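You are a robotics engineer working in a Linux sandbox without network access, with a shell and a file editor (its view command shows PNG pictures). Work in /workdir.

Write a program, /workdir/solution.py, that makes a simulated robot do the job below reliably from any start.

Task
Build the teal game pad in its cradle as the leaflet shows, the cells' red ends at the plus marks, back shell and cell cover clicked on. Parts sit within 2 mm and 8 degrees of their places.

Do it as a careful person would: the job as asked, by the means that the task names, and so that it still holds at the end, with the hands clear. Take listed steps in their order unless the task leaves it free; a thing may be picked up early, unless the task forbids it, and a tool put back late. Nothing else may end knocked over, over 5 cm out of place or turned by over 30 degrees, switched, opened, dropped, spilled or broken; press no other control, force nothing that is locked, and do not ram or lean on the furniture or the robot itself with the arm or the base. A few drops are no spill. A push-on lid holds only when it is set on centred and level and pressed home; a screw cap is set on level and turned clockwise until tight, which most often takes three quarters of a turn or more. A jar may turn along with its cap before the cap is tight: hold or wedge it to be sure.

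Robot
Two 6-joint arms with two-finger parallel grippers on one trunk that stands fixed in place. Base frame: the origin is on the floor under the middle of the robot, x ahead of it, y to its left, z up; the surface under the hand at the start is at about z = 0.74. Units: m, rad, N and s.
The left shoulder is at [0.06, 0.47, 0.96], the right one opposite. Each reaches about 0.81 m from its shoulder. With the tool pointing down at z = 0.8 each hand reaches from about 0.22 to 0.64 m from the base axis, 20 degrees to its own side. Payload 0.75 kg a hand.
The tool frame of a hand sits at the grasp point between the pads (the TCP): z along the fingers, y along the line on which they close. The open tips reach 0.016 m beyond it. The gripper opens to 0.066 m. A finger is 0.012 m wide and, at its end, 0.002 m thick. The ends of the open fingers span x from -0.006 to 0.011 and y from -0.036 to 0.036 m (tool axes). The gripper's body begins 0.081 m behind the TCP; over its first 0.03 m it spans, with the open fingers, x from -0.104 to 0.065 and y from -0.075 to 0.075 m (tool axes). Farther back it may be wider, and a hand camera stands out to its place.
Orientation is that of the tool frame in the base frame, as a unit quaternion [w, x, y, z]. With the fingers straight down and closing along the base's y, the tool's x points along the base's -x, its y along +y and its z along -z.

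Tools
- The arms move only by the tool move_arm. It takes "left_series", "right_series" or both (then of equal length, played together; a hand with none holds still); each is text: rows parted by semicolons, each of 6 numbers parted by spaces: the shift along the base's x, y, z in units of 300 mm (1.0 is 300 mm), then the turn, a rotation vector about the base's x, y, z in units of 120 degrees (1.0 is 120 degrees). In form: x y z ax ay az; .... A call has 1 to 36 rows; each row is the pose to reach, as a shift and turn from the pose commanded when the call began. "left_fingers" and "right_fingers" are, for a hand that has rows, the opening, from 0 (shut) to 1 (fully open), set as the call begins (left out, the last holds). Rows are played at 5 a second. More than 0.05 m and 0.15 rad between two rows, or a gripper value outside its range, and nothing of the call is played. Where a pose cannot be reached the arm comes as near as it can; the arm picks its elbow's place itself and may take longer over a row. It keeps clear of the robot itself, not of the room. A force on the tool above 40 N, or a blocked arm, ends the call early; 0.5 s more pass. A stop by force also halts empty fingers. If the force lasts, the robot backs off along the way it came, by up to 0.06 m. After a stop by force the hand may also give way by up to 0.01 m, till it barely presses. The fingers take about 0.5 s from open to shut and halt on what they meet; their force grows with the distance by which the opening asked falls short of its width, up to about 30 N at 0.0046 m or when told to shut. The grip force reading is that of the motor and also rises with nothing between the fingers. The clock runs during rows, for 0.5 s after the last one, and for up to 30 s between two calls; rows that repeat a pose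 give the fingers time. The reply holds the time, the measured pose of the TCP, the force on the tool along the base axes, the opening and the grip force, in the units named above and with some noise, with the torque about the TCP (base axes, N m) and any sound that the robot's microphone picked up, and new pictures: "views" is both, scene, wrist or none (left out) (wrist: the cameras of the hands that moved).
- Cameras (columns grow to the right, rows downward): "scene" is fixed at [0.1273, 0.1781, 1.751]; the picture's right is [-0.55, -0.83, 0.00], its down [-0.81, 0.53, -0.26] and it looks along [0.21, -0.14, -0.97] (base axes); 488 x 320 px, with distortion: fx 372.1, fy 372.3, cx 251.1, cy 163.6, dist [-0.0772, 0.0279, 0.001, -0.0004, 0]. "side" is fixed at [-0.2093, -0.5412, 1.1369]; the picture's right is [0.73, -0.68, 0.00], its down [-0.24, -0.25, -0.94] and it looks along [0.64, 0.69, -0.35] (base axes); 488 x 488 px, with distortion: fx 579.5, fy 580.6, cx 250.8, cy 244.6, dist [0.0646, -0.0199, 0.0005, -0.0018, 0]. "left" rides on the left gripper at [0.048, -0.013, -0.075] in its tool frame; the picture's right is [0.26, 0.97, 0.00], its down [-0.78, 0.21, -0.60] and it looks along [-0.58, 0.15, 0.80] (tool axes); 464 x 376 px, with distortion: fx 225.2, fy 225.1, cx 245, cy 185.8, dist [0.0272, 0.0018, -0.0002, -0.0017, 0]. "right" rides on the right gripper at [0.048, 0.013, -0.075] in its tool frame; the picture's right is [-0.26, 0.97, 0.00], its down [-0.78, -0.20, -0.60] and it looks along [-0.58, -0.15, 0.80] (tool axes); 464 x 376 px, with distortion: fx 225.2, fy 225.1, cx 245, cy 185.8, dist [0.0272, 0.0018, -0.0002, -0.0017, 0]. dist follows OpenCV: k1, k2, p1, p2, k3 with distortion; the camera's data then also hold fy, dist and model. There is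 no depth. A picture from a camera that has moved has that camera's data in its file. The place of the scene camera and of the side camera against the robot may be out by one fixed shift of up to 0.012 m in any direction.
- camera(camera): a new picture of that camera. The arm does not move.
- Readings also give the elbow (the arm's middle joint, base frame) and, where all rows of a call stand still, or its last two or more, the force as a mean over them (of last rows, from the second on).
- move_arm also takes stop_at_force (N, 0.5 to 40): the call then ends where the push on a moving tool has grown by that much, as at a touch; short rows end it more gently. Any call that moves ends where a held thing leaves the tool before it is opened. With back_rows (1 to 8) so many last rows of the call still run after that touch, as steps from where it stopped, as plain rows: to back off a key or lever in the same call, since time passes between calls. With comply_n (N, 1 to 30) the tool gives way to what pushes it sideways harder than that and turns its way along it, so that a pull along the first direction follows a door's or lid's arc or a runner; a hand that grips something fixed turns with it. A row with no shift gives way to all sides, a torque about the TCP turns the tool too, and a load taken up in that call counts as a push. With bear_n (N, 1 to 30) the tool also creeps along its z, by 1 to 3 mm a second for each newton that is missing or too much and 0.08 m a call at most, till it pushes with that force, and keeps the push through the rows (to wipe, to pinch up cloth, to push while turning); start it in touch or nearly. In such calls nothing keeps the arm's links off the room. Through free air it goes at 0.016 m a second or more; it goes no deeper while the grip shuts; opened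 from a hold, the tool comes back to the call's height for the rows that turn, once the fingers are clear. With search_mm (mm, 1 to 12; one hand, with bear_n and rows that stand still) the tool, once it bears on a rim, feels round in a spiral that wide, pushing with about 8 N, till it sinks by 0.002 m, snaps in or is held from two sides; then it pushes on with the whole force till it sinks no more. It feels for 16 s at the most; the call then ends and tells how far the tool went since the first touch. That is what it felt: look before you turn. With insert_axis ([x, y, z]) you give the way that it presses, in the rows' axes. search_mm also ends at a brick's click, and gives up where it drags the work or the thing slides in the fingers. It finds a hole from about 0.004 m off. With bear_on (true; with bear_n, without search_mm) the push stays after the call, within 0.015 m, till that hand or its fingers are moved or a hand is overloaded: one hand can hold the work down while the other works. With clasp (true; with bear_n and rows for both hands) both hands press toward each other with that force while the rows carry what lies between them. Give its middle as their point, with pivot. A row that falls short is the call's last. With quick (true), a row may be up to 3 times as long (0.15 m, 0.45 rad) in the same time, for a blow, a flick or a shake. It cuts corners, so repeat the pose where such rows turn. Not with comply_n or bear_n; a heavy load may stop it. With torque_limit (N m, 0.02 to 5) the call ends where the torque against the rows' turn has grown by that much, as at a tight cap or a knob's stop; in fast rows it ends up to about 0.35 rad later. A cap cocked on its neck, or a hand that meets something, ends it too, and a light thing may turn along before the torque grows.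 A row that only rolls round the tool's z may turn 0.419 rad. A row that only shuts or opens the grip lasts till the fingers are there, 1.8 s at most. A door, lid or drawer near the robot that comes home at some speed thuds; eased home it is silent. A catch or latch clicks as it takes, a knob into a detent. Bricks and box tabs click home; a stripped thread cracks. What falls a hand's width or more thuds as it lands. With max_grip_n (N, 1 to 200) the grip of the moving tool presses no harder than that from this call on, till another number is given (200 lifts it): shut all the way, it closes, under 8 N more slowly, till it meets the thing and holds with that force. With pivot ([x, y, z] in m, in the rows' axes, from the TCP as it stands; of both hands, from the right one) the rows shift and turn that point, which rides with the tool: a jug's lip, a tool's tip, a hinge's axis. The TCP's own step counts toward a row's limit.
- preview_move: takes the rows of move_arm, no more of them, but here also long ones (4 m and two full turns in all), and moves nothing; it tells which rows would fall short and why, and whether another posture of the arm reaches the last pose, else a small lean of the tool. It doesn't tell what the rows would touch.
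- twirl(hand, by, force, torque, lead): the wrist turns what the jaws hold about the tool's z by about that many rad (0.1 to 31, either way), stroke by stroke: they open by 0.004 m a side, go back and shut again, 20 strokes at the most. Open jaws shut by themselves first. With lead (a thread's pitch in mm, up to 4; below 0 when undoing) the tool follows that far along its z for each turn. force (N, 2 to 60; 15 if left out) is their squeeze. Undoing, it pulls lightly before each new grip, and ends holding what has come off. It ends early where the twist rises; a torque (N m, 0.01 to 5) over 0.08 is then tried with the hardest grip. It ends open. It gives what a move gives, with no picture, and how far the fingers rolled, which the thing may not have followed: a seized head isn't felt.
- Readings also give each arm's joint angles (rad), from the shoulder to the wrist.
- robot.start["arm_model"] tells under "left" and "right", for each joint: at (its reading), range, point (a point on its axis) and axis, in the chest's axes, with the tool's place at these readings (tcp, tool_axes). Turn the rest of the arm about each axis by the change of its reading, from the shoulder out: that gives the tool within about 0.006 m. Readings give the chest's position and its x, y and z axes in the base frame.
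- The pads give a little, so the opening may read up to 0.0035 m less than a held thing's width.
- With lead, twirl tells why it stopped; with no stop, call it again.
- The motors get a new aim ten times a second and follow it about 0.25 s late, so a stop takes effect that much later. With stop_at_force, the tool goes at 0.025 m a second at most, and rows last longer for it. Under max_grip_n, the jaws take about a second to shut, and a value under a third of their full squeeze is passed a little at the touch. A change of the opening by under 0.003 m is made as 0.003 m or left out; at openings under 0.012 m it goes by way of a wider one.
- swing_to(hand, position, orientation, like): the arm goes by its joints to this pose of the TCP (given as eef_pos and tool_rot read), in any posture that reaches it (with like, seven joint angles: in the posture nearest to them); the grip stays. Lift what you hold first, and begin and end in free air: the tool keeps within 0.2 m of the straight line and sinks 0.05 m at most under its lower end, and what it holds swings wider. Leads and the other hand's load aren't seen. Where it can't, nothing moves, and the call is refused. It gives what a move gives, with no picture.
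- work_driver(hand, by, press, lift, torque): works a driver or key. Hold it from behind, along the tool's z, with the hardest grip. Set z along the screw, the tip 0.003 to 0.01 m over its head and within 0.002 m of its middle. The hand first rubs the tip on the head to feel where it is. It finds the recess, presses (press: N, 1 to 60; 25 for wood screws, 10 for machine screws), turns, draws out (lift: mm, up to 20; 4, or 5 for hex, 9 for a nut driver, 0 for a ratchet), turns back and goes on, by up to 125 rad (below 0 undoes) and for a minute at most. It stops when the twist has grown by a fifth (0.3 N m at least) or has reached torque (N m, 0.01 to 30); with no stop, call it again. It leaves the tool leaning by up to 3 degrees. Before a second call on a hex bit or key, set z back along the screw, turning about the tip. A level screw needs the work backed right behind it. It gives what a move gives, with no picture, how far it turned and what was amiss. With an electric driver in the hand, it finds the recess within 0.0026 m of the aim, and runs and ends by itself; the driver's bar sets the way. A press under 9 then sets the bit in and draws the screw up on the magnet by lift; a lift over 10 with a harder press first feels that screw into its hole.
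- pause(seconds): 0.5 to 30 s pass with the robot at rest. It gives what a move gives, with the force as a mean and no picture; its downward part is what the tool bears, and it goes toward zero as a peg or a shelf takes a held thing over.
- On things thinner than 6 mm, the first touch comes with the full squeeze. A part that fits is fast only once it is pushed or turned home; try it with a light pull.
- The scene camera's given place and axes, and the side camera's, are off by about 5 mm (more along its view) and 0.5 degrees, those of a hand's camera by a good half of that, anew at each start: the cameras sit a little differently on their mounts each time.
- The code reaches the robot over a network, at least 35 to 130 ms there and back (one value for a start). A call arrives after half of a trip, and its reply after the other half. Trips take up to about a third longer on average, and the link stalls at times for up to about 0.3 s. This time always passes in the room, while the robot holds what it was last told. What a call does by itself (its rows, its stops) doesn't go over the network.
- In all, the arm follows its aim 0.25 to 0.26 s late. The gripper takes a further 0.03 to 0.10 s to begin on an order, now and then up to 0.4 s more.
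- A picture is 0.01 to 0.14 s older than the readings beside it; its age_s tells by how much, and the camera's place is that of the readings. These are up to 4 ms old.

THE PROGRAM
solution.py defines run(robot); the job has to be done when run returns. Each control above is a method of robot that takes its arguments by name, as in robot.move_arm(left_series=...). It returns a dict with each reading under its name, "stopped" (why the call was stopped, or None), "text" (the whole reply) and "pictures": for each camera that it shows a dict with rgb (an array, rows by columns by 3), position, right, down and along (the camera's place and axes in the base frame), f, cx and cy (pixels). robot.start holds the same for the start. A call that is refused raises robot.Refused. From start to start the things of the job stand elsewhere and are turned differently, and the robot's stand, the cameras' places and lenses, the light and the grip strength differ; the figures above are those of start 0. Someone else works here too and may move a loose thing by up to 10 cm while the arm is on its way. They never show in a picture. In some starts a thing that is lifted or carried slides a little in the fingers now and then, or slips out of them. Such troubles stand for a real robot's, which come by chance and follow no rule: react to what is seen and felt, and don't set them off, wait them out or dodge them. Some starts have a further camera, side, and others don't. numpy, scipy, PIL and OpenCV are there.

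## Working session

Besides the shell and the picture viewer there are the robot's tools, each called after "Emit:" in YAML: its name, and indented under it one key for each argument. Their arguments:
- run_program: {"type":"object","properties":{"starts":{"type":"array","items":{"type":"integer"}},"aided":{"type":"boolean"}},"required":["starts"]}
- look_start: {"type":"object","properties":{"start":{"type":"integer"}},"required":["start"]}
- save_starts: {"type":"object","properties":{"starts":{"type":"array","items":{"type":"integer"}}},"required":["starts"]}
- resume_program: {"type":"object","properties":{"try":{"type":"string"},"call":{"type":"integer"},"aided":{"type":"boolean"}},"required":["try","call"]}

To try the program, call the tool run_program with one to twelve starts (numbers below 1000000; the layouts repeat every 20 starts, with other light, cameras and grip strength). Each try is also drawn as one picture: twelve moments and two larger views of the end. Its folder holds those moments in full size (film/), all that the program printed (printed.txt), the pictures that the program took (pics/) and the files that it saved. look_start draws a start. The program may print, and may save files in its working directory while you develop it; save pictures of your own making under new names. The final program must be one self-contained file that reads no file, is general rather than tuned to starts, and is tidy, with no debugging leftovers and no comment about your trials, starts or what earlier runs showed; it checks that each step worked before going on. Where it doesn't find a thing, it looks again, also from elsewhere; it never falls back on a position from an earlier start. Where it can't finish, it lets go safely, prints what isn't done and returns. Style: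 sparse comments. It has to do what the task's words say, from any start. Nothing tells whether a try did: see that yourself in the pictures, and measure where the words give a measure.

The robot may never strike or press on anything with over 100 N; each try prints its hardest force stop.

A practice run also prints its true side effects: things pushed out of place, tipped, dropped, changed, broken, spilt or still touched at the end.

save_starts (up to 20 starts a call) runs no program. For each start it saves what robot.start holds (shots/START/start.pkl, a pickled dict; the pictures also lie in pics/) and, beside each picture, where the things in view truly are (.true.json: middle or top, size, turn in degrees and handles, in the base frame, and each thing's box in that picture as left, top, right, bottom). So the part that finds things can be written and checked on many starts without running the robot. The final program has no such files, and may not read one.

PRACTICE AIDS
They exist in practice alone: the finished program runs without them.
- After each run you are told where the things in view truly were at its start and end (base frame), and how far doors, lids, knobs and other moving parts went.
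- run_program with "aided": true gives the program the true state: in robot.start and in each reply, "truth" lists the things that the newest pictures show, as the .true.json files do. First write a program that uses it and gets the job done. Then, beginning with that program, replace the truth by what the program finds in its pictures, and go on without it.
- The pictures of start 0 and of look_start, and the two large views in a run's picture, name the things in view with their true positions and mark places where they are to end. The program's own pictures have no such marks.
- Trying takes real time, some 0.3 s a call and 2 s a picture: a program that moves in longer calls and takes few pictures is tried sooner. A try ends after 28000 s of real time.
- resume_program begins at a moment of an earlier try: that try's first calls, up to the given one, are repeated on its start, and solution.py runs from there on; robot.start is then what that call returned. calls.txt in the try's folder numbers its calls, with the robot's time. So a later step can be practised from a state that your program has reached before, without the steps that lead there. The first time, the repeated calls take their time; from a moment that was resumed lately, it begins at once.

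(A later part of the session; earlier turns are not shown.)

```bash
cd /workdir && cat src/a_geometry.py src/b_arm.py
```

```text
"""Builds the teal game pad in its cradle. Lengths are in mm, poses are 4x4 matrices."""
import contextlib
import itertools
from dataclasses import dataclass
from functools import cached_property

import cv2
import numpy as np
from scipy.spatial import ConvexHull, cKDTree
from scipy.spatial.transform import Rotation

X, Y, Z = np.eye(3)
TABLE = 740.0


# ---------------------------------------------------------------- geometry

def unit(v):
    v = np.asarray(v, float)
    return v / np.maximum(np.linalg.norm(v, axis=-1, keepdims=True), 1e-12)


def spin(vector):
    return cv2.Rodrigues(np.asarray(vector, float))[0]


def spin_of(matrix):
    return Rotation.from_matrix(matrix[:3, :3]).as_rotvec()


def pose(at=(0, 0, 0), turn=None):
    T = np.eye(4)
    T[:3, 3] = at
    if turn is not None:
        T[:3, :3] = turn
    return T


def turned(axis, degrees, at=(0, 0, 0)):
    return pose(at, spin(np.asarray(axis, float) * np.radians(degrees)))


def inverse(T):
    return pose(-T[:3, :3].T @ T[:3, 3], T[:3, :3].T)


def carry(T, points):
    return np.asarray(points, float) @ T[:3, :3].T + T[:3, 3]


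def carry_all(poses, points):
    return points @ np.swapaxes(poses[:, :3, :3], 1, 2) + poses[:, None, :3, 3]


def lifted(T, height):
    T = T.copy()
    T[..., 2, 3] += height
    return T


def nudged(T, step):
    """T shifted by step[:3] and turned about its own origin by step[3:], in the outer frame's axes."""
    return pose(T[:3, 3] + step[:3], spin(step[3:]) @ T[:3, :3])


def shifted(T, shift):
    return pose(T[:3, 3] + shift, T[:3, :3])


def difference(A, B):
    """The step that nudges B onto A."""
    return np.r_[A[:3, 3] - B[:3, 3], spin_of(A[:3, :3] @ B[:3, :3].T)]


def angle(a, b):
    return np.degrees(np.arccos(np.clip(unit(a) @ unit(b), -1, 1)))


def levelled(T):
    return turned(Z, heading(T), T[:3, 3])


def heading(T):
    return np.degrees(np.arctan2(T[1, 0], T[0, 0]))


def disc(diameter, x=0.0, y=0.0):
    a = np.linspace(0, 2 * np.pi, max(32, 4 * round(0.7 * diameter)), endpoint=False)
    return np.c_[np.cos(a), np.sin(a)] * diameter / 2 + (x, y)


def rect(length, width, x=0.0, y=0.0, corner=0.0):
    signs = np.array([(1, 1), (-1, 1), (-1, -1), (1, -1)])
    centres = signs * (length / 2 - corner, width / 2 - corner) + (x, y)
    if not corner:
        return centres
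    a = np.radians(np.arange(4)[:, None] * 90 + np.linspace(0, 90, 7))
    return (centres[:, None] + corner * np.stack([np.cos(a), np.sin(a)], -1)).reshape(-1, 2)


def plus(length, width, x=0.0, y=0.0):
    arm = np.array([(length, -width), (length, width), (width, width)]) / 2
    return np.vstack([arm @ spin(Z * k * np.pi / 2)[:2, :2].T for k in range(4)]) + (x, y)


@dataclass
class Prism:
    outline: np.ndarray
    low: float
    high: float
    colour: str
    holes: tuple = ()
    drawn: str = 'all'


class Shape:
    """A rigid thing as a stack of prisms: its solid, its edges and points on its skin."""
    CELL = 0.2

    def __init__(self, *prisms, spacing=1.0):
        self.prisms, self.spacing = prisms, spacing
        flat = np.vstack([p.outline for p in prisms])
        self.levels = np.unique([(p.low, p.high) for p in prisms])
        self.low = np.r_[flat.min(0), self.levels[0]]
        self.high = np.r_[flat.max(0), self.levels[-1]]
        self.middle = (self.low + self.high) / 2
        self.radius = np.linalg.norm(self.high - self.middle)
        self._fill()
        self._trace()

    def _fill(self):
        size = np.ceil((self.high - self.low)[:2] / self.CELL).astype(int) + 5
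        self.grid = np.zeros((len(self.levels) + 1, size[1], size[0]), np.uint8)
        for index, p in enumerate(self.prisms, 1):
            mask = np.zeros(self.grid.shape[1:], np.uint8)
            for ring, value in [(p.outline, 1)] + [(hole, 0) for hole in p.holes]:
                corners = ((ring - self.low[:2]) / self.CELL + 2) * 16
                cv2.fillPoly(mask, [np.round(corners).astype(np.int32)], value, shift=4)
            first, last = np.searchsorted(self.levels, (p.low, p.high)) + 1
            self.grid[first:last, mask > 0] = index

    def inside(self, points):
        """The number of the prism at each point, or 0."""
        cell = (points[..., :2] - self.low[:2]) / self.CELL + 2.5
        column = np.clip(cell[..., 0].astype(int), 0, self.grid.shape[2] - 1)
        row = np.clip(cell[..., 1].astype(int), 0, self.grid.shape[1] - 1)
        return self.grid[np.searchsorted(self.levels, points[..., 2]), row, column]

    def _along(self, a, b):
        n = max(1, round(np.linalg.norm(b - a) / self.spacing))
        return a + (b - a) * ((np.arange(n) + 0.5) / n)[:, None]

    def _trace(self):
        rows = []

        def add(a, b, first, second, smooth):
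            points = self._along(a, b)
            rows.append(np.c_[points, np.tile(np.r_[unit(b - a), first, second, smooth], (len(points), 1))])

        for p in self.prisms:
            for ring in [p.outline] + [hole[::-1] for hole in p.holes] if p.drawn != 'none' else []:
                after = np.roll(ring, -1, 0)
                outward = np.cross(unit(np.c_[after - ring, np.zeros(len(ring))]), Z)
                for a, b, out, before in zip(ring, after, outward, np.roll(outward, 1, 0)):
                    add(np.r_[a, p.high], np.r_[b, p.high], Z, out, False)
                    if p.drawn == 'all':
                        add(np.r_[a, p.low], np.r_[b, p.low], -Z, out, False)
                    if p.drawn == 'all' and p.high - p.low > 1.7:
                        add(np.r_[a, p.low], np.r_[a, p.high], before, out, before @ out > 0.9)
        rows = np.vstack(rows)
        points, first, second, smooth = rows[:, :3], rows[:, 6:9], rows[:, 9:12], rows[:, 12] > 0
        sides = np.stack([a * first + b * second for a in (1, -1) for b in (1, -1)])
        around = self.inside(points + 0.4 * sides)
        filled = (around > 0).sum(0)
        colours = np.array([''] + [p.colour for p in self.prisms])[around]
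        painted = (filled == 2) & np.any([(colours[k] != colours[3]) & (around[k] > 0) for k in range(3)], 0)
        self.kept = np.where(smooth, around[0] == 0, (filled % 2 == 1) | painted)
        free = unit(np.where(smooth[:, None], sides[0], (sides * (around == 0)[..., None]).sum(0)))
        self.all_points = points
        self.points, self.tangents, self.first, self.second, self.smooth, self.free = (
            a[self.kept] for a in (points, rows[:, 3:6], first, second, smooth, free))

    @cached_property
    def skin(self):
        """Points about a millimetre apart on the surface, in mixed order, their normals and the numbers of their prisms."""
        counts = np.ceil((self.high - self.low) / 0.9).astype(int)
        lines = [np.linspace(a + 0.15, b - 0.15, n + 1) for a, b, n in zip(self.low, self.high, counts)]
        lattice = np.stack(np.meshgrid(*lines, indexing='ij'), -1)
        number = self.inside(lattice)
        empty = np.pad(number == 0, 1, constant_values=True)
        sides = [(sign * np.eye(3)[k], np.roll(empty, -sign, k)[1:-1, 1:-1, 1:-1]) for k in range(3) for sign in (1, -1)]
        outer = (number > 0) & np.any([free for _, free in sides], 0)
        order = np.random.default_rng(0).permutation(outer.sum())
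        return lattice[outer][order], unit(sum(np.outer(free[outer], way) for way, free in sides))[order], number[outer][order]

    @cached_property
    def corners(self):
        return np.array([(*xy, z) for p in self.prisms for xy in p.outline for z in (p.low, p.high)])

    @cached_property
    def centroid(self):
        xy = (np.indices(self.grid.shape[:0:-1]).T - 2) * self.CELL + self.low[:2]
        slabs = [(layer > 0, a, b) for layer, a, b in zip(self.grid[1:], self.levels, self.levels[1:])]
        return np.average([(*xy[solid].mean(0), (a + b) / 2) for solid, a, b in slabs], 0,
                          [solid.sum() * (b - a) for solid, a, b in slabs])

    def hides(self, points, eye):
        """Which points the solid hides from the eye, all in the shape's frame."""
        way = unit(eye - points)
        way = np.where(abs(way) < 1e-9, 1e-9, way)
        spans = (np.stack([self.low, self.high])[:, None] - points) / way
        near, far = np.maximum(spans.min(0).max(1), 0), spans.max(0).min(1)
        hidden = np.zeros(len(points), bool)
        k = np.flatnonzero(far > near)
        if len(k):
            steps = int(np.clip((far - near)[k].max() / 0.6, 2, 70))
            t = near[k, None] + (far - near)[k, None] * np.linspace(0, 1, steps) ** 1.3
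            hidden[k] = self.inside(points[k, None] + way[k, None] * t[..., None]).any(1)
        return hidden

    def facing(self, eye):
        """Indices of the edge points that can be seen from the eye."""
        way = eye - self.points
        contour = ((way * self.first).sum(1) > 0) != ((way * self.second).sum(1) > 0)
        k = np.flatnonzero((contour | ~self.smooth) & (abs((unit(way) * self.tangents).sum(1)) < 0.95))
        return k[~self.hides(self.points[k] + 0.45 * self.free[k], eye)]


# ---------------------------------------------------------------- arms

UPPER_ARM, ELBOW_BEND, FOREARM, HAND = np.hypot(300, 60), np.arctan2(60, 300), 300.0, 199.8
LOWEST = np.array([-3.0, -1.5, 0.58, -2.9, 0.2, -3.05])
HIGHEST = np.array([3.0, 1.2, 2.9, 2.9, 2.15, 3.05])
STIFFNESS = np.array([165, 280, 450, 50, 160, 15]) * 1000.0
FULL_GAP = 66.0
SAFE_HEIGHT = 803.0
DRIFT_STEP = np.repeat([3, 0.015], 3)
DOWN = np.diag([-1.0, 1.0, -1.0])


class Setback(Exception):
    """Something went otherwise than planned; the step is tried anew."""


def about(axis, angles):
    return Rotation.from_rotvec(np.multiply.outer(np.ravel(angles), axis)).as_matrix().reshape(np.shape(angles) + (3, 3))


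def aimed(at, yaw=0.0, lean=0.0):
    """A tool pose with the fingers down, leaning away from the camera's side, turned about the vertical."""
    return pose(at, spin(Z * np.radians(yaw)) @ spin(-Y * np.radians(lean)) @ DOWN)


class Arm:
    """One arm: its kinematics with their calibration, and moves that allow for sag and friction."""

    def __init__(self, robot, side):
        self.robot, self.side = robot, side
        self.sign = -1 if side == 'left' else 1
        self.shoulder = np.array([60.0, -470.0 * self.sign, 960.0])
        along = unit([-0.577, -0.1528 * self.sign, 0.8024])
        right = unit(np.cross(along, Z))
        self.nominal_mount = pose((48.2, 12.7 * self.sign, -74.7), np.c_[right, np.cross(along, right), along])
        self.mount = self.nominal_mount.copy()
        self.errors = np.zeros(6)
        self.encoder_bias = np.zeros(6)
        self.drift, self.drift_doubt = np.zeros(6), 1.0
        self.home = aimed((270, -330 * self.sign, 960))
        self.mat = np.array([500.0, 0.0])
        self.opening = FULL_GAP
        self.load = self.hold = None
        self.snaps = 0
        self.note(robot.start)
        self.lose_aim()

    def forward(self, q):
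        q = np.moveaxis(np.asarray(q, float), -1, 0)
        base = about(Z, self.sign * q[0])
        forearm = base @ about(Y, q[1] + q[2])
        R = forearm @ about(Z, self.sign * q[3]) @ about(Y, q[4]) @ about(Z, self.sign * q[5])
        T = np.zeros(R.shape[:-2] + (4, 4))
        T[..., :3, :3], T[..., 3, 3] = R, 1
        T[..., :3, 3] = self.shoulder + base @ about(Y, q[1]) @ (60, 0, 300) + FOREARM * forearm[..., 2] + HAND * R[..., 2]
        return T

    def backward(self, T):
        wrist = T[..., :3, 3] - HAND * T[..., :3, 2] - self.shoulder
        yaw = np.arctan2(wrist[..., 1], wrist[..., 0])
        cosine = ((wrist ** 2).sum(-1) - UPPER_ARM ** 2 - FOREARM ** 2) / (2 * UPPER_ARM * FOREARM)
        elbow = np.arccos(np.clip(cosine, -1, 1))
        upper = (np.arctan2(np.hypot(wrist[..., 0], wrist[..., 1]), wrist[..., 2])
                 - np.arctan2(FOREARM * np.sin(elbow), UPPER_ARM + FOREARM * np.cos(elbow)))
        M = np.swapaxes(about(Z, yaw) @ about(Y, upper + elbow), -1, -2) @ T[..., :3, :3]
        return np.stack([self.sign * yaw, upper - ELBOW_BEND, elbow + ELBOW_BEND,
                         self.sign * np.arctan2(M[..., 1, 2], M[..., 0, 2]), np.arccos(np.clip(M[..., 2, 2], -1, 1)),
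                         self.sign * np.arctan2(M[..., 2, 1], -M[..., 2, 0])], -1)

    def tool_at(self, q):
        return self.forward(q + self.errors)

    def joints_for(self, T):
        return self.backward(T) - self.errors

    @property
    def tool(self):
        return self.tool_at(self.q)

    @staticmethod
    def play(q):
        """How far the joints sag behind their aim, and the half width of their friction bands."""
        forearm = np.sin(q[1] + q[2])
        lever = 0.6 * np.sin(q[1] + ELBOW_BEND) + 0.3 * forearm
        return (np.array([0, 7.2 + 26.7 * lever, 10.4 * forearm - 3.7, 0, 1, 0]) / 1000,
                np.array([2.5, 10.5 + 14.5 * lever, 7.3, 3, 3.8, 2.5]) / 1000)

    def note(self, reply):
        self.reply = reply
        self.snaps += 'snap' in str(reply.get('heard'))
        self.gap = 1000 * reply[self.side + '_finger_gap']
        self.force = np.array(reply[self.side + '_force'])
        encoders = np.delete(reply[self.side + '_joint angles'], 2)
        shot = (reply.get('pictures') or {}).get(self.side)
        self.picture = Picture(shot) if shot else None
        if shot:
            self.q = self.backward(self.picture.read @ inverse(self.nominal_mount))
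            self.encoder_bias += 0.3 * (self.q - encoders - self.encoder_bias)
            self.picture.q, self.picture.gap, self.picture.arm = self.q, self.gap, self
            self.picture.pose = self.tool @ self.mount
            mask_fingers(self.picture, self.mount, self.gap)
        else:
            self.q = encoders + self.encoder_bias
        return self.picture

    def swing(self, q):
        """Goes by the joints; this also makes the commanded pose known."""
        T = nudged(self.forward(q), -self.drift)
        turn = Rotation.from_matrix(T[:3, :3]).as_quat(scalar_first=True)
        self.note(self.robot.swing_to(hand=self.side, position=list(T[:3, 3] / 1000), orientation=list(turn),
                                      like=list(np.insert(q, 2, 0))))
        self.aim, self.astray = np.array(q), False

    def lose_aim(self):
        self.aim, self.astray = self.q - self.play(self.q)[0], True

    def leads(self, path):
        """The aims that bring the joints along the path."""
        sag, band = self.play(self.q)
        lead, before, aims = np.clip(self.aim + sag - self.q, -band, band), self.q, []
        for q in path:
            sag, band = self.play(q)
            lead = np.clip(lead + 10 * (q - before), -band, band)
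            aims.append(q - sag + lead)
            before = q
        return aims

    def play_rows(self, aims, opening=None, look=False, **options):
        """Plays joint aims as rows, with more rows between those that lie too far apart."""
        rows, before = [], self.aim
        for aim in aims:
            for n in itertools.count(1):
                steps = before + np.outer(np.arange(n + 1) / n, aim - before)
                poses = self.forward(steps)
                if all((np.linalg.norm(difference(B, A).reshape(2, 3), axis=1) < (48, 0.147)).all()
                       for A, B in zip(poses, poses[1:])):
                    break
            rows += zip(steps[1:], poses[1:])
            before = aim
        if opening is not None:
            self.opening = float(np.clip(opening, 0, FULL_GAP))
            options[self.side + '_fingers'] = self.opening / FULL_GAP
        while rows:
            batch, rows = rows[:36], rows[36:]
            start = self.forward(self.aim)
            scale = np.repeat([300, np.radians(120)], 3)
            options[self.side + '_series'] = ';'.join(
                ' '.join(f'{x:.7f}' for x in difference(T, start) / scale) for _, T in batch)
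            self.note(self.robot.move_arm(views='wrist' if look and not rows else 'none', **options))
            self.aim = batch[-1][0]
            if self.reply['stopped'] or any('out of reach' in key for key in self.reply):
                trace('stopped', self.reply['stopped'], [v for k, v in self.reply.items() if 'of reach' in k])  # dev
                self.lose_aim()
                raise Setback(f"the {self.side} arm stopped: {self.reply['stopped'] or 'out of reach'}")

    def follow(self, path, rest=1, free=True, **options):
        """Moves along a path of joint angles; in free air it learns from where the arm ends up."""
        aims, before = self.leads(path), self.tool
        self.play_rows(aims + aims[-1:] * rest, **options)
        record(self, path, free)  # dev
        self.drift_doubt += 0.03 + (0.03 * np.linalg.norm(difference(self.tool, before) * np.repeat([1, 200], 3))) ** 2
        if free:
            gain = min(self.drift_doubt / (self.drift_doubt + 0.25), 0.8)
            change = np.clip(gain * difference(self.forward(self.q), self.forward(path[-1])), -DRIFT_STEP, DRIFT_STEP)
            self.drift, self.drift_doubt = self.drift + change, 0.25 * gain
            self.aim = self.aim + np.linalg.solve(self.jacobian(self.aim), change)

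    def stay(self, rows=1, **options):
        self.play_rows([self.aim] * rows, **options)

    def jacobian(self, q, point=(0, 0, 0)):
        here = self.forward(q) @ pose(point)
        return np.array([difference(T @ pose(point), here) for T in self.forward(q + 1e-5 * np.eye(6))]).T * 1e5

    def push(self, newtons, **options):
        """Presses straight down with the fingertips, harder and harder, till something snaps."""
        rest, snaps, start = self.aim, self.snaps, self.tool @ pose(TIP)
        by_force = self.jacobian(self.q, TIP)[:3].T / STIFFNESS[:, None]
        outward, correction = unit((start[:3, 3] - self.shoulder) * (1, 1, 0)), 0.0
        for force in np.arange(7, newtons + 1, 4):
            aim = rest + by_force @ (correction * outward - force * Z)
            self.play_rows([*np.linspace(self.aim, aim, 5)[1:], aim, aim])
            trace('   push', force, correction, difference(self.tool @ pose(TIP), start)[:3] @ np.c_[outward, np.cross(Z, outward), Z], self.force @ np.c_[outward, np.cross(Z, outward), Z])  # dev
            correction += 0.3 * np.sign(self.force @ outward) * max(abs(self.force @ outward) - 4, 0)
            if self.snaps > snaps:
                break
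        self.play_rows(np.linspace(self.aim, rest, 4)[1:], **options)

    def line(self, T, step=12.0, start=None):
        """Joints along a straight way to T."""
        start = self.tool if start is None else start
        way = difference(T, start)
        n = int(max(np.linalg.norm(way[:3]) / step, np.linalg.norm(way[3:]) / 0.1)) + 1
        return list(self.joints_for(np.array([nudged(start, way * (k + 1) / n) for k in range(n)])))

    def arc(self, q, start):
        """Joints along the way to q in joint space."""
        way = difference(self.tool_at(q), self.tool_at(start))
        n = int(max(np.linalg.norm(way[:3]) / 36, abs(q - start).max() / 0.125, np.linalg.norm(way[3:]) / 0.125)) + 1
        return [start + (q - start) * (k + 1) / n for k in range(n)]

    def go(self, T, step=6.0, **options):
        self.follow(self.line(T, step), **options)

    def headroom(self, T):
        """How far the hand and its load would be above the safe height."""
        points = [BODY, on_fingers(finger_section(TIP[2]), FULL_GAP).reshape(-1, 3)]
        if self.load:
            points.append(carry(self.hold, self.load.kind.shape.corners))
        return carry(T, np.vstack(points))[:, 2].min() - SAFE_HEIGHT

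    def travel(self, T, **options):
        """Up, across and down to T."""
        up, over = (lifted(U, max(0, -self.headroom(U))) for U in (self.tool, T))
        if self.astray:
            with contextlib.suppress(Setback):
                self.go(lifted(up, 20), 10, free=False)
            self.swing(np.clip(self.aim, LOWEST + 0.02, HIGHEST - 0.02))
            up = self.tool
        path = self.line(up, 15)
        for q in self.arc(self.joints_for(over), path[-1]):
            U = self.tool_at(q)
            q[1] += min(0, self.headroom(U)) / np.linalg.norm(U[:2, 3] - self.shoulder[:2])
            path.append(q)
        self.follow(path + self.line(T, 12, over), **options)

    def holds(self, width):
        return width - 4.5 < self.gap < width + 1.5
```

```bash
cd /workdir && cat src/c_vision.py src/d_fingers.py src/e_parts.py
```

```text
# ---------------------------------------------------------------- pictures

class Picture:
    """One picture of a hand camera, with the camera's pose in the base frame."""

    def __init__(self, shot):
        self.rgb = np.ascontiguousarray(shot['rgb'])
        self.size = np.array(self.rgb.shape[1::-1])
        self.focal = np.array([shot['f'], shot.get('fy', shot['f'])], float)
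        self.centre = np.array([shot['cx'], shot['cy']], float)
        self.dist = np.array(shot.get('dist', np.zeros(5)), float)
        u, _, vt = np.linalg.svd(np.array([shot['right'], shot['down'], shot['along']]).T)
        self.read = pose(np.array(shot['position']) * 1000, u @ vt)
        self.pose = self.read.copy()
        self.tones = 12 * np.sqrt(self.smooth + 12)
        self.masked = np.zeros(self.rgb.shape[:2], np.uint8)
        self.gain = np.ones(3, np.float32)

    @property
    def smooth(self):
        return cv2.GaussianBlur(self.rgb.astype(np.float32), (0, 0), 0.7)

    def colours(self, pixels):
        """Hue in degrees, chroma and value at the pixels."""
        rgb = ((sample(self.tones, pixels) / 12) ** 2 - 12) * self.gain
        colours = cv2.cvtColor(rgb.reshape(1, -1, 3), cv2.COLOR_RGB2HSV).reshape(rgb.shape)
        colours[..., 1] *= colours[..., 2]
        return colours

    @cached_property
    def edge_maps(self):
        """For eight directions, how clear an edge across that direction lies near each pixel."""
        gx, gy = (cv2.Sobel(self.tones, cv2.CV_32F, *order) / 8 for order in ((1, 0), (0, 1)))
        slopes = [np.linalg.norm(gx * np.cos(a) + gy * np.sin(a), axis=2) for a in np.arange(8) * np.pi / 8]
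        pure = [np.maximum(slopes[k] - slopes[k - 4], 0).astype(np.float32) for k in range(8)]
        return np.array([cv2.dilate(255 * m / (m + 4), np.ones((3, 3))) for m in pure], np.uint8)

    def project(self, points):
        """Pixels of points given in the camera's frame."""
        k1, k2, p1, p2 = self.dist[:4]
        x, y = (np.clip(points[..., k] / np.maximum(points[..., 2], 1), -3, 3) for k in (0, 1))
        r = x * x + y * y
        gain = 1 + r * (k1 + r * k2)
        return np.stack([x * gain + 2 * p1 * x * y + p2 * (r + 2 * x * x),
                         y * gain + 2 * p2 * x * y + p1 * (r + 2 * y * y)], -1) * self.focal + self.centre

    def pixels(self, points):
        return self.project(carry(inverse(self.pose), points))

    def rays(self, pixels):
        K = np.array([[self.focal[0], 0, self.centre[0]], [0, self.focal[1], self.centre[1]], [0, 0, 1]])
        flat = cv2.undistortPoints(np.asarray(pixels, float).reshape(-1, 1, 2), K, self.dist).reshape(-1, 2)
        return unit(np.c_[flat, np.ones(len(flat))]) @ self.pose[:3, :3].T

    def on_plane(self, pixels, height):
        rays, eye = self.rays(pixels), self.pose[:3, 3]
        return eye + rays * ((height - eye[2]) / np.minimum(rays[:, 2], -0.05))[:, None]

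    def framed(self, pixels, margin=3):
        return ((pixels >= margin) & (pixels < self.size - margin - 1)).all(-1)

    def clear(self, pixels, margin=3):
        """Which pixels lie in the picture and beside the fingers."""
        at = np.clip(pixels + 0.5, 0, self.size - 1).astype(int)
        return self.framed(pixels, margin) & (self.masked[at[..., 1], at[..., 0]] == 0)


def sample(image, pixels):
    flat = pixels.reshape(-1, pixels.shape[-2], 2).astype(np.float32)
    values = cv2.remap(image, flat, None, cv2.INTER_LINEAR, borderMode=cv2.BORDER_REPLICATE)
    return values.reshape(pixels.shape[:-1] + image.shape[2:])


def visible_edges(picture, shape, T, others=()):
    """Indices of the shape's edge points that the picture shows; poses are in the camera's frame."""
    k = shape.facing(inverse(T)[:3, 3])
    k = k[picture.clear(picture.project(carry(T, shape.points[k])))]
    for other, U in others:
        back = inverse(U)
        k = k[~other.hides(carry(back @ T, shape.points[k] + 0.45 * shape.free[k]), back[:3, 3])]
    return k


def distinct_edges(picture, shape, T, k):
    """Drops the creases that run so close to another edge that the picture cannot part them."""
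    _, uv, normals = edge_frames(picture, T, shape.points[k], shape.tangents[k])
    way = inverse(T)[:3, 3] - shape.points[k]
    crease = ((way * shape.first[k]).sum(1) > 0) == ((way * shape.second[k]).sum(1) > 0)
    a, b = cKDTree(uv).query_pairs(4.5, output_type='ndarray').T
    a, b = np.r_[a, b], np.r_[b, a]
    apart = abs(((uv[a] - uv[b]) * normals[a]).sum(1))
    crowded = (apart > 0.5) & (apart < 3.5) & (abs((normals[a] * normals[b]).sum(1)) > 0.9) & crease[a]
    crowded &= abs(((shape.points[k[a]] - shape.points[k[b]]) * unit(shape.first + shape.second)[k[a]]).sum(1)) > 0.4
    return np.delete(k, a[crowded])


def edge_frames(picture, T, points, tangents):
    """Camera-frame points, their pixels and the edges' normals in the picture."""
    P = carry(T, points)
    uv = picture.project(P)
    along = unit(picture.project(P + 0.1 * tangents @ T[:3, :3].T) - uv)
    return P, uv, along[:, ::-1] * (1, -1)


def nearest_edges(picture, uv, normals, spread):
    """For each pixel the offset along its normal to the likeliest edge, and that edge's strength."""
    reach = np.ceil(2.2 * spread + 1.5)
    t = np.arange(-reach, reach + 0.25, 0.5)
    line = uv[:, None] + normals[:, None] * t[:, None]
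    side = normals[:, None, ::-1] * (1, -1)
    profile = sum(sample(picture.tones, line + k * side) for k in (-1.2, 0, 1.2)) / 3
    slope = np.linalg.norm(profile[:, 2:] - profile[:, :-2], axis=2)
    left, mid, right = slope[:, :-2], slope[:, 1:-1], slope[:, 2:]
    peaks = (mid >= left) & (mid > right) & picture.clear(line[:, 2:-2], 1)
    worth = peaks * mid ** 2 / (mid ** 2 + 6 ** 2) * mid ** 0.3 * np.exp(-0.5 * (t[2:-2] / spread) ** 2)
    rows, best = np.arange(len(uv)), worth.argmax(1)
    a, b, c = left[rows, best], mid[rows, best], right[rows, best]
    offset = t[2:-2][best] + 0.25 * (a - c) / np.minimum(a - 2 * b + c, -1e-6)
    found = worth[rows, best] > 0
    return np.where(found, offset, 0), b * found


def pixel_motion(picture, T, P, normals):
    """How far a nudge of T moves the points P along their normals, in pixels."""
    across = normals * picture.focal / P[:, 2:]
    by_point = np.c_[across, -(across * P[:, :2]).sum(1) / P[:, 2]]
    return np.c_[by_point, np.cross(P - T[:3, 3], by_point)]


def edge_equations(picture, T, points, tangents, spread):
    """Residuals in pixels, their weights, and their derivatives by a nudge of T."""
    P, uv, normals = edge_frames(picture, T, points, tangents)
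    offset, strength = nearest_edges(picture, uv, normals, spread)
    return offset, strength ** 2 / (strength ** 2 + 5 ** 2), pixel_motion(picture, T, P, normals)


@dataclass
class Sighting:
    """A pose fitted in one picture, with its information matrix and the share of edges that bear it out."""
    picture: Picture
    pose: np.ndarray
    information: np.ndarray
    support: float
    count: int

    def __post_init__(self):
        self.camera = self.picture.pose.copy()
        self.pose = pose(self.pose[:3, 3], spin(spin_of(self.pose)))


def doubt(across, height, tilt, yaw):
    """An information matrix from standard deviations in mm and degrees."""
    return np.diag(np.r_[across, across, height, np.radians([tilt, tilt, yaw])] ** -2.0)


def both(R):
    return np.kron(np.eye(2), R)


def fit(picture, shape, start, prior, spreads=(4, 2.5, 1.5, 1, 0.8), others=(), mean=None):
    """Moves the shape from its start till its edges lie on the picture's; all poses are in the base frame."""
    back = inverse(picture.pose)
    axes = both(back[:3, :3])
    T, mean, prior = back @ start, back @ (start if mean is None else mean), axes @ prior @ axes.T
    others = [(other, back @ U) for other, U in others]
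    for index, spread in enumerate(spreads):
        if index % 2 == 0:
            k = distinct_edges(picture, shape, T, visible_edges(picture, shape, T, others))
            if len(k) < 12:
                return Sighting(picture, start, np.zeros((6, 6)), 0.0, 0)
            k = k[::len(k) // 600 + 1]
        for _ in range(2):
            offset, weight, J = edge_equations(picture, T, shape.points[k], shape.tangents[k], spread)
            step, pull = np.zeros(6), prior @ difference(mean, T)
            for _ in range(3):
                w = weight / (1 + ((offset - J @ step) / (0.6 * spread + 0.1)) ** 2) ** 2
                H = J.T @ (J * w[:, None])
                step = np.linalg.solve(H + prior, J.T @ (w * offset) + pull)
            T = nudged(T, step)
    support = (weight * np.exp(-0.5 * ((offset - J @ step) / 0.7) ** 2)).mean()
    return Sighting(picture, picture.pose @ T, axes.T @ H @ axes, support, len(k))


def sweep(picture, shape, T, radius, others=()):
    """The level shift of T within the radius at which its edges best meet the picture's: (merit, pose)."""
    back = inverse(picture.pose)
    k = visible_edges(picture, shape, back @ T, [(other, back @ U) for other, U in others])
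    if len(k) < 12:
        return 0.0, T
    k = k[::len(k) // 120 + 1]
    P, uv, normals = edge_frames(picture, back @ T, shape.points[k], shape.tangents[k])
    motion = np.stack([picture.project(P + back[:3, axis]) - uv for axis in (0, 1)])
    pitch = 1.5 / np.linalg.norm(motion, axis=2).mean()
    line = np.arange(-(radius // pitch), radius // pitch + 1) * pitch
    shifts = np.stack(np.meshgrid(line, line), -1).reshape(-1, 2)
    shifts = shifts[np.linalg.norm(shifts, axis=1) <= radius]
    at = np.clip(uv + 0.5 + np.tensordot(shifts, motion, 1), 0, picture.size - 1).astype(int)
    direction = np.round(np.arctan2(normals[:, 1], normals[:, 0]) * 8 / np.pi).astype(int) % 8
    column, row = at[..., 0], at[..., 1]
    merit = np.where(picture.masked[row, column], 50, picture.edge_maps[direction, row, column]).mean(1) / 255
    merit *= 1 - 0.08 * (shifts ** 2).sum(1) / max(radius, 1) ** 2
    best = merit.argmax()
    return merit[best], shifted(T, np.r_[shifts[best], 0])


def squareness(picture, T):
    """How clearly a square shows at the origin of T, as a complex number with four times its turn as the angle."""
    line = np.linspace(-7, 7, 57)
    patch = np.stack([*np.meshgrid(line, line), np.zeros((57, 57))], -1)
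    pixels = picture.pixels(carry(T, patch))
    down, across = np.gradient(cv2.GaussianBlur(sample(picture.tones, pixels).mean(2), (0, 0), 1.2))
    slope = (across + 1j * down) * picture.clear(pixels) * (np.linalg.norm(patch, axis=2) < 6.5)
    return (slope ** 4 / (abs(slope) ** 2 + 1e-9)).sum() / ((abs(slope) ** 2).sum() + 1e-9)


# ---------------------------------------------------------------- fingers

TIP = np.array([3.9, 0.0, 16.5])


def finger_section(z):
    """The corners of the +y finger's cross section at this z of the tool, with the fingers shut."""
    back = TIP[2] - z
    return np.array([(x, y, z) for x in (8.8 + 0.199 * back, -1 - 0.365 * back) for y in (0.102 * back - 0.12, 1.92 + 0.442 * back)])


FINGER_PIECES = [np.vstack([finger_section(16.5), finger_section(-40)]),
                 np.array([(x, y, z) for x, z in ((20, -39), (25.5, -45), (25, -53), (19.5, -60), (19.5, -76), (-30, -68),
                                                  (-21.6, -40)) for y in (1.7 - 0.102 * z, 27.5 - 0.15 * (z + 39))])]


def finger_skin():
    rows = []
    for z in (16.5, 15, 13, 11, 8, 5, 1, -4, -10, -18, -28, -40):
        near_in, near_out, far_in, far_out = finger_section(z)
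        rows += [np.linspace(near_in, far_in, 5), np.linspace(near_out, far_out, 5)]
    return np.vstack(rows)


def box_skin(low, high):
    return np.array(list(itertools.product(*(np.linspace(a, b, int((b - a) / 25) + 2) for a, b in zip(low, high)))))


FINGER_SKIN = finger_skin()
BODY = np.vstack([box_skin((-35, -75, -111), (35, 75, -81)), box_skin((-104, -30, -130), (-60, 30, -85)),
                  box_skin((35, -35, -111), (68, 35, -78)), box_skin((-35, -40, -200), (35, 40, -200))[::2]])


def on_fingers(points, gap):
    """Points of the +y finger, on both fingers at this opening."""
    return np.stack([(points + Y * gap / 2) * (1, side, 1) for side in (1, -1)])


def mask_fingers(picture, mount, gap):
    picture.masked[:] = 0
    for piece in FINGER_PIECES:
        for corners in on_fingers(piece, gap):
            points = carry(inverse(mount), (corners[:, None] + corners).reshape(-1, 3) / 2)
            points[:, 2] = np.maximum(points[:, 2], 0.5 * np.linalg.norm(points[:, :2], axis=1))
            hull = cv2.convexHull(np.round(picture.project(points) * 8).astype(np.int32))
            cv2.fillConvexPoly(picture.masked, hull, 1, shift=3)
    picture.masked = cv2.dilate(picture.masked, cv2.getStructuringElement(cv2.MORPH_ELLIPSE, (5, 5)))


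def finger_outline():
    """Points on the edges of the open fingers that the camera sees against the room, their directions, and points inside."""
    near_in, near_out, far_in, _ = finger_section(TIP[2])
    base = finger_section(-38)
    lines = [(near_out, base[1], 16), (near_in, far_in, 8), (far_in, base[2], 18)]
    points = np.vstack([np.linspace(a, b, n + 3)[2:-1] for a, b, n in lines])
    ahead = points + np.vstack([np.tile(unit(b - a), (n, 1)) for a, b, n in lines])
    inner = np.tile(finger_section(0).mean(0), (len(points), 1))
    points, ahead, inner = (on_fingers(p, FULL_GAP).reshape(-1, 3) for p in (points, ahead, inner))
    return points, ahead - points, inner


def measure_mount(pictures, nominal):
    """The camera's pose on the hand, from the outline that the open fingers keep through all the pictures."""
    points, tangents, inner = finger_outline()
    camera = pictures[0]
    image = np.percentile([p.smooth.mean(2) for p in pictures], 65, axis=0).astype(np.float32)
    T = mean = inverse(nominal)
    prior = doubt(3, 3, 0.35, 0.35) * 0.1
    for spread in (14, 9, 6, 4, 2.5, 1.5, 1.5, 1.5):
        P, uv, normals = edge_frames(camera, T, points, tangents)
        normals *= np.sign(((uv - camera.project(carry(T, inner))) * normals).sum(1))[:, None]
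        t = np.arange(-2.5 * spread - 2, 2.5 * spread + 2.1, 0.5)
        profile = sample(image, uv[:, None] + normals[:, None] * t[:, None])
        rise = profile[:, 2:] - profile[:, :-2]
        worth = rise * np.exp(-0.5 * (t[1:-1] / spread / 1.5) ** 2) / (profile[:, :-2] + 20) ** (spread > 2)
        best = np.clip(worth.argmax(1), 1, len(t) - 4)
        a, b, c = (rise[np.arange(len(uv)), best + k] for k in (-1, 0, 1))
        offset = t[best + 1] + np.clip(0.25 * (a - c) / np.minimum(a - 2 * b + c, -1e-6), -0.5, 0.5)
        J, step = pixel_motion(camera, T, P, normals), np.zeros(6)
        for _ in range(4):
            w = (b > 2) * camera.framed(uv) / (1 + ((offset - J @ step) / (0.5 * spread)) ** 2)
            step = np.linalg.solve(J.T @ (J * w[:, None]) + prior, J.T @ (w * offset) + prior @ difference(mean, T))
        T = nudged(T, step)
    trace('mount', w.mean(), difference(inverse(T), nominal) * [1, 1, 1, 57, 57, 57])  # dev
    return inverse(T)


# ---------------------------------------------------------------- parts

ROUND = 24
KEY_HOLES = {'pink': (-57.5, 0), 'orange': (-43, 14.5), 'purple': (-28.5, 0), 'white': (-43, -14.5)}
OUTLINE, HOLLOW = rect(176, 60, corner=16.5), rect(170.8, 54.8, corner=13.9)


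@dataclass
class Grip:
    """Two faces to pinch: the point between them, the line across, and how far the tips should pass the point."""
    centre: tuple
    across: np.ndarray
    width: float
    reach: float
    cost: float = 0.0


@dataclass(eq=False)
class Kind:
    """A kind of part; it looks the same after a 1/turns turn about its z."""
    name: str
    shape: Shape
    turns: int = 1
    grips: tuple = ()
    squeeze: float = 20.0
    down: tuple = (0, 0, -1)
    level: float = TABLE

    @property
    def clarity(self):
        """The least support at which a fit counts; glossy black parts show faint edges."""
        return 0.27 if self.shape.prisms[0].colour == 'black' else 0.37

    @cached_property
    def symmetries(self):
        return np.array([turned(Z, 360 * k / self.turns) for k in range(self.turns)])

    @cached_property
    def rests(self):
        """The poses in which it lies steady on a level plane through the origin, the usual one first."""
        centre = self.shape.centroid
        faces = ConvexHull(self.shape.corners - centre).equations
        feet = -faces[:, :3] * faces[:, 3:]
        faces = sorted(faces[(feet @ faces[:, :3].T + faces[:, 3]).max(1) < 0.02], key=lambda face: -face[:3] @ self.down)
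        found = []
        for *down, depth in faces:
            if depth > 1.32 * faces[0][3] and all(angle(S[:3, :3] @ down, -R[2, :3]) > 9 for R in found for S in self.symmetries):
                R = Rotation.align_vectors(-Z, down)[0].as_matrix()
                found.append(pose(-depth * Z - R @ centre, R))
        return found

    @cached_property
    def grasps(self):
        """Tool poses in the part's frame, with their widths and costs."""
        found = []
        for grip, sign in itertools.product(self.grips, (1, -1)):
            across = sign * grip.across
            fingers = on_fingers(FINGER_SKIN, grip.width + 2.4).reshape(-1, 3)
            for R, back in itertools.product(about(across, np.radians(np.arange(0, 360, 6))), (0, 0.3, 0.6, 0.9)):
                R = np.c_[np.cross(across, R @ -Z), across, R @ -Z]
                G = pose(grip.centre - R @ (TIP - Z * grip.reach * (1 - back)), R)
                tight = [self.shape.inside(carry(G, fingers + Z * room)).any() for room in (0.8, 1.6, 2.4)]
                if not tight[0]:
                    found.append((G, grip.width, grip.cost + 1.5 * back + 2 * back ** 2 + 1.3 * sum(tight)))
        return [np.array(column) for column in zip(*found)]


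def front_shell():
    holes = [disc(12.4, *at) for at in KEY_HOLES.values()] + [plus(28.6, 10.3, 43)]
    holes += [rect(11.7, 7.7, x, -10) for x in (-12, 12)]
    wall = np.vstack([[(-57.1, 30)], np.roll(OUTLINE, -7, 0), [(57.1, 30), (57.1, 27.4)],
                      np.roll(HOLLOW, -7, 0)[::-1], [(-57.1, 27.4)]])
    prisms = [Prism(OUTLINE, -2.4, 0, 'teal', holes), Prism(OUTLINE, 0, 1.8, 'teal', [HOLLOW]),
              Prism(wall, 1.8, 10.5, 'teal'), Prism(rect(69.8, 2.6, 0, 28.7), 1.8, 10.5, 'teal'),
              Prism(rect(6, 6, -43), 0, 11.3, 'teal'), Prism(rect(6, 6, 0, -10), 0, 11.3, 'teal')]
    for side in (-1, 1):
        prisms += [Prism(disc(19, 74.5 * side), 0, 6.6, 'teal', [disc(14.4, 74.5 * side)]),
                   Prism(disc(7.6, 16 * side, 19.5), 0, 12.9, 'teal'), Prism(disc(3.6, 16 * side, 19.5), 12.9, 18.9, 'teal')]
    return Kind('front shell', Shape(*prisms, spacing=1.5))


def round_key(colour):
    shape = Shape(Prism(disc(11.1), 0, 6, colour), Prism(disc(15.1), 6, 7.1, colour), Prism(disc(10.9), 7.1, 14.5, colour))
    return Kind(colour + ' key', shape, ROUND, (Grip((0, 0, 12), Y, 10.9, 3), Grip((0, 0, 2.4), Y, 11.1, 2.4, 1)))


def contact_pad(name, outline, dots, turns, grips):
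    prisms = [Prism(disc(4.9, *at), 2.9, 3.9, 'black') for at in dots]
    return Kind(name, Shape(Prism(outline, 0, 3.9, 'pad', [rect(6.6, 6.6)]), *prisms), turns, grips, 10, level=TABLE + 14)


def circuit_board():
    prisms = [Prism(rect(126, 48, corner=3.5), 0, 1.6, 'green', [disc(4.8, x, 19.5) for x in (-16, 16)]),
              Prism(rect(56.2, 37.6, 0, -3.25), 1.6, 3.7, 'holder'),
              Prism(rect(14.4, 14.4, -46.1), 1.6, 2.6, 'black'), Prism(rect(15.6, 17.8, 52.1), 1.6, 4.2, 'steel')]
    for side in (-1, 1):
        prisms += [Prism(rect(2.4, 37.6, 26.9 * side, -3.25), 1.6, 12.85, 'holder'),
                   Prism(plus(9.5, 2.6, 35.1, 8.8 * side - 3.25), 0.6, 1.6, 'holder')]
        prisms += [Prism(rect(5.9, 2.4, 18 * side, 17.6 * k - 3.25), 3.7, 10.5, 'holder') for k in (-1, 0, 1)]
    grips = [Grip((0, y, 9), X, 56.2, 4, cost) for y, cost in ((-3.25, 0), (-11, 0.7), (4.5, 0.7))]
    grips += [Grip((x, -3.25, 8.5), Y, 37.6, 4, 3) for x in (-22.5, 22.5)]
    return Kind('board', Shape(*prisms, spacing=1.5), 1, grips)


FRONT = front_shell()
CRADLE = Kind('cradle', Shape(Prism(rect(200, 84), -14.5, -10, 'wood'), *[
    Prism(rect(24, 70, x), -10, 2, 'wood') for x in (-80, 80)], spacing=4))
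KEYS = {colour: round_key(colour) for colour in KEY_HOLES}
MENU = Kind('menu key', Shape(Prism(rect(10.8, 6.7), 0, 5.2, 'grey'), Prism(rect(14.1, 10.05), 5.2, 6.4, 'grey'),
                              Prism(rect(11.3, 7.35), 6.4, 13.5, 'grey')), 2,
            (Grip((0, 0, 11.2), Y, 7.35, 3), Grip((0, 0, 11.2), X, 11.3, 3), Grip((0, 0, 2), Y, 6.7, 2, 1), Grip((0, 0, 2), X, 10.8, 2, 1)))
CROSS = Kind('cross key', Shape(Prism(plus(27.2, 9), 0, 7.4, 'black'), Prism(disc(34.1), 7.4, 8.6, 'black'),
                                Prism(disc(25.6), 8.6, 16, 'black'), Prism(rect(5.95, 5.95), 16, 18.8, 'black')), 4,
             [Grip((0, 0, 13.6), spin(Z * a) @ Y, 25.6, 3) for a in np.arange(6) * np.pi / 12] + [Grip((0, 0, 3), Y, 27.2, 3, 1)])
MOTOR = Kind('motor', Shape(Prism(disc(13.6), 0, 17, 'steel'), Prism(disc(3), 17, 18.3, 'steel', drawn='none'),
                            Prism(disc(12.5), 18.3, 23.9, 'brass')), ROUND, (Grip((0, 0, 16), Y, 13.6, 4), Grip((0, 0, 8), Y, 13.6, 4, 1)), 30)
SHOULDER = Kind('shoulder key', Shape(Prism(rect(31.7, 6.9, 0, 3.1), 0, 14.2, 'black'), Prism(rect(21.4, 3.7, 0, -2.2), 1.8, 8.2, 'black'),
                                      Prism(rect(26.6, 1.7, 0, -4.9), 0, 8.2, 'black')), 1,
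                (*(Grip((0, y, 11), X, 31.7, 4, y / 7) for y in (3.5, 5.5, 7)), Grip((0, 3.1, 12.6), Y, 6.9, 2.2, 3.5)))
SQUARE = contact_pad('square pad', rect(42, 42, corner=10.4), [(14.5, 0), (0, 14.5), (-14.5, 0), (0, -14.5)], 4,
                     (Grip((0, 0, 2.2), Y, 42, 2.4),))
NARROW = contact_pad('narrow pad', rect(38, 15.1, corner=4.4), [(12, 0), (-12, 0)], 2,
                     (Grip((0, 0, 2.2), Y, 15.1, 3), Grip((0, 0, 2.2), X, 38, 3, 1)))
BOARD = circuit_board()
CELL = Kind('cell', Shape(Prism(disc(14.15), -24.3, 15, 'yellow'), Prism(disc(14.15), 15, 24.3, 'red'),
                          Prism(disc(5), 24.3, 25.3, 'steel', drawn='none')), ROUND,
            [Grip((0, 0, z), Y, 14.15, 3, abs(z) / 8) for z in (0, -5, 5)], down=(1, 0, 0))
BACK = Kind('back shell', Shape(Prism(OUTLINE, 0, 21.6, 'teal', [HOLLOW]),
                                Prism(OUTLINE, 21.6, 24, 'teal', [rect(57.6, 43.6)], 'top'), spacing=1.5), 2,
            [Grip((x, 0, 19), Y, 60, 6, abs(x) / 20) for x in (0, -20, 20)] + [Grip((58.4, y, 22), X, 59.2, 5, 3) for y in (0, -8, 8)],
            level=TABLE + 1.5)
COVER = Kind('cover', Shape(Prism(rect(56.6, 42.6), 0, 2.2, 'black', drawn='none'),
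                            Prism(rect(63, 49, corner=4.6), 2.2, 9.3, 'black'), spacing=1.5), 2,
             [Grip((x, 0, 7), Y, 49, 3, abs(x) / 8) for x in (0, -10, 10)])


@dataclass(eq=False)
class Step:
    """A part's seat in the front shell's frame, how far it slides in, and whether it is loose, tight or snaps."""
    kind: Kind
    seat: np.ndarray
    stroke: float
    fit: str = 'loose'
    base: Kind = FRONT


STEPS = [*(Step(KEYS[colour], pose((*at, -6)), 6) for colour, at in KEY_HOLES.items()),
         *(Step(MENU, pose((x, -10, -5.2)), 5.2) for x in (-12, 12)), Step(CROSS, pose((43, 0, -7.4)), 7.4),
         *(Step(MOTOR, pose((x, 0, 0)), 6.6, 'tight') for x in (-74.5, 74.5)),
         *(Step(SHOULDER, pose((x, 30.9, 0)), 10.5) for x in (-46, 46)),
         Step(SQUARE, pose((-43, 0, 8.5)), 4.5), Step(SQUARE, pose((43, 0, 8.5)), 3), Step(NARROW, pose((0, -10, 8.5)), 4.5),
         Step(BOARD, pose((0, 0, 12.9)), 6),
         *(Step(CELL, turned(Y, 90, (-0.5, y, 23.7)), 8, 'snap', BOARD) for y in (5.55, -12.05)),
         Step(BACK, pose((0, 0, 10.5)), 3, 'snap'), Step(COVER, pose((0, 0, 32.3)), 2.2, 'snap', BACK)]


@dataclass(eq=False)
class Thing:
    kind: Kind
    pose: np.ndarray
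    step: Step = None
    local: np.ndarray = None
    sure: bool = True

    @property
    def middle(self):
        return carry(self.pose, self.kind.shape.middle)
```

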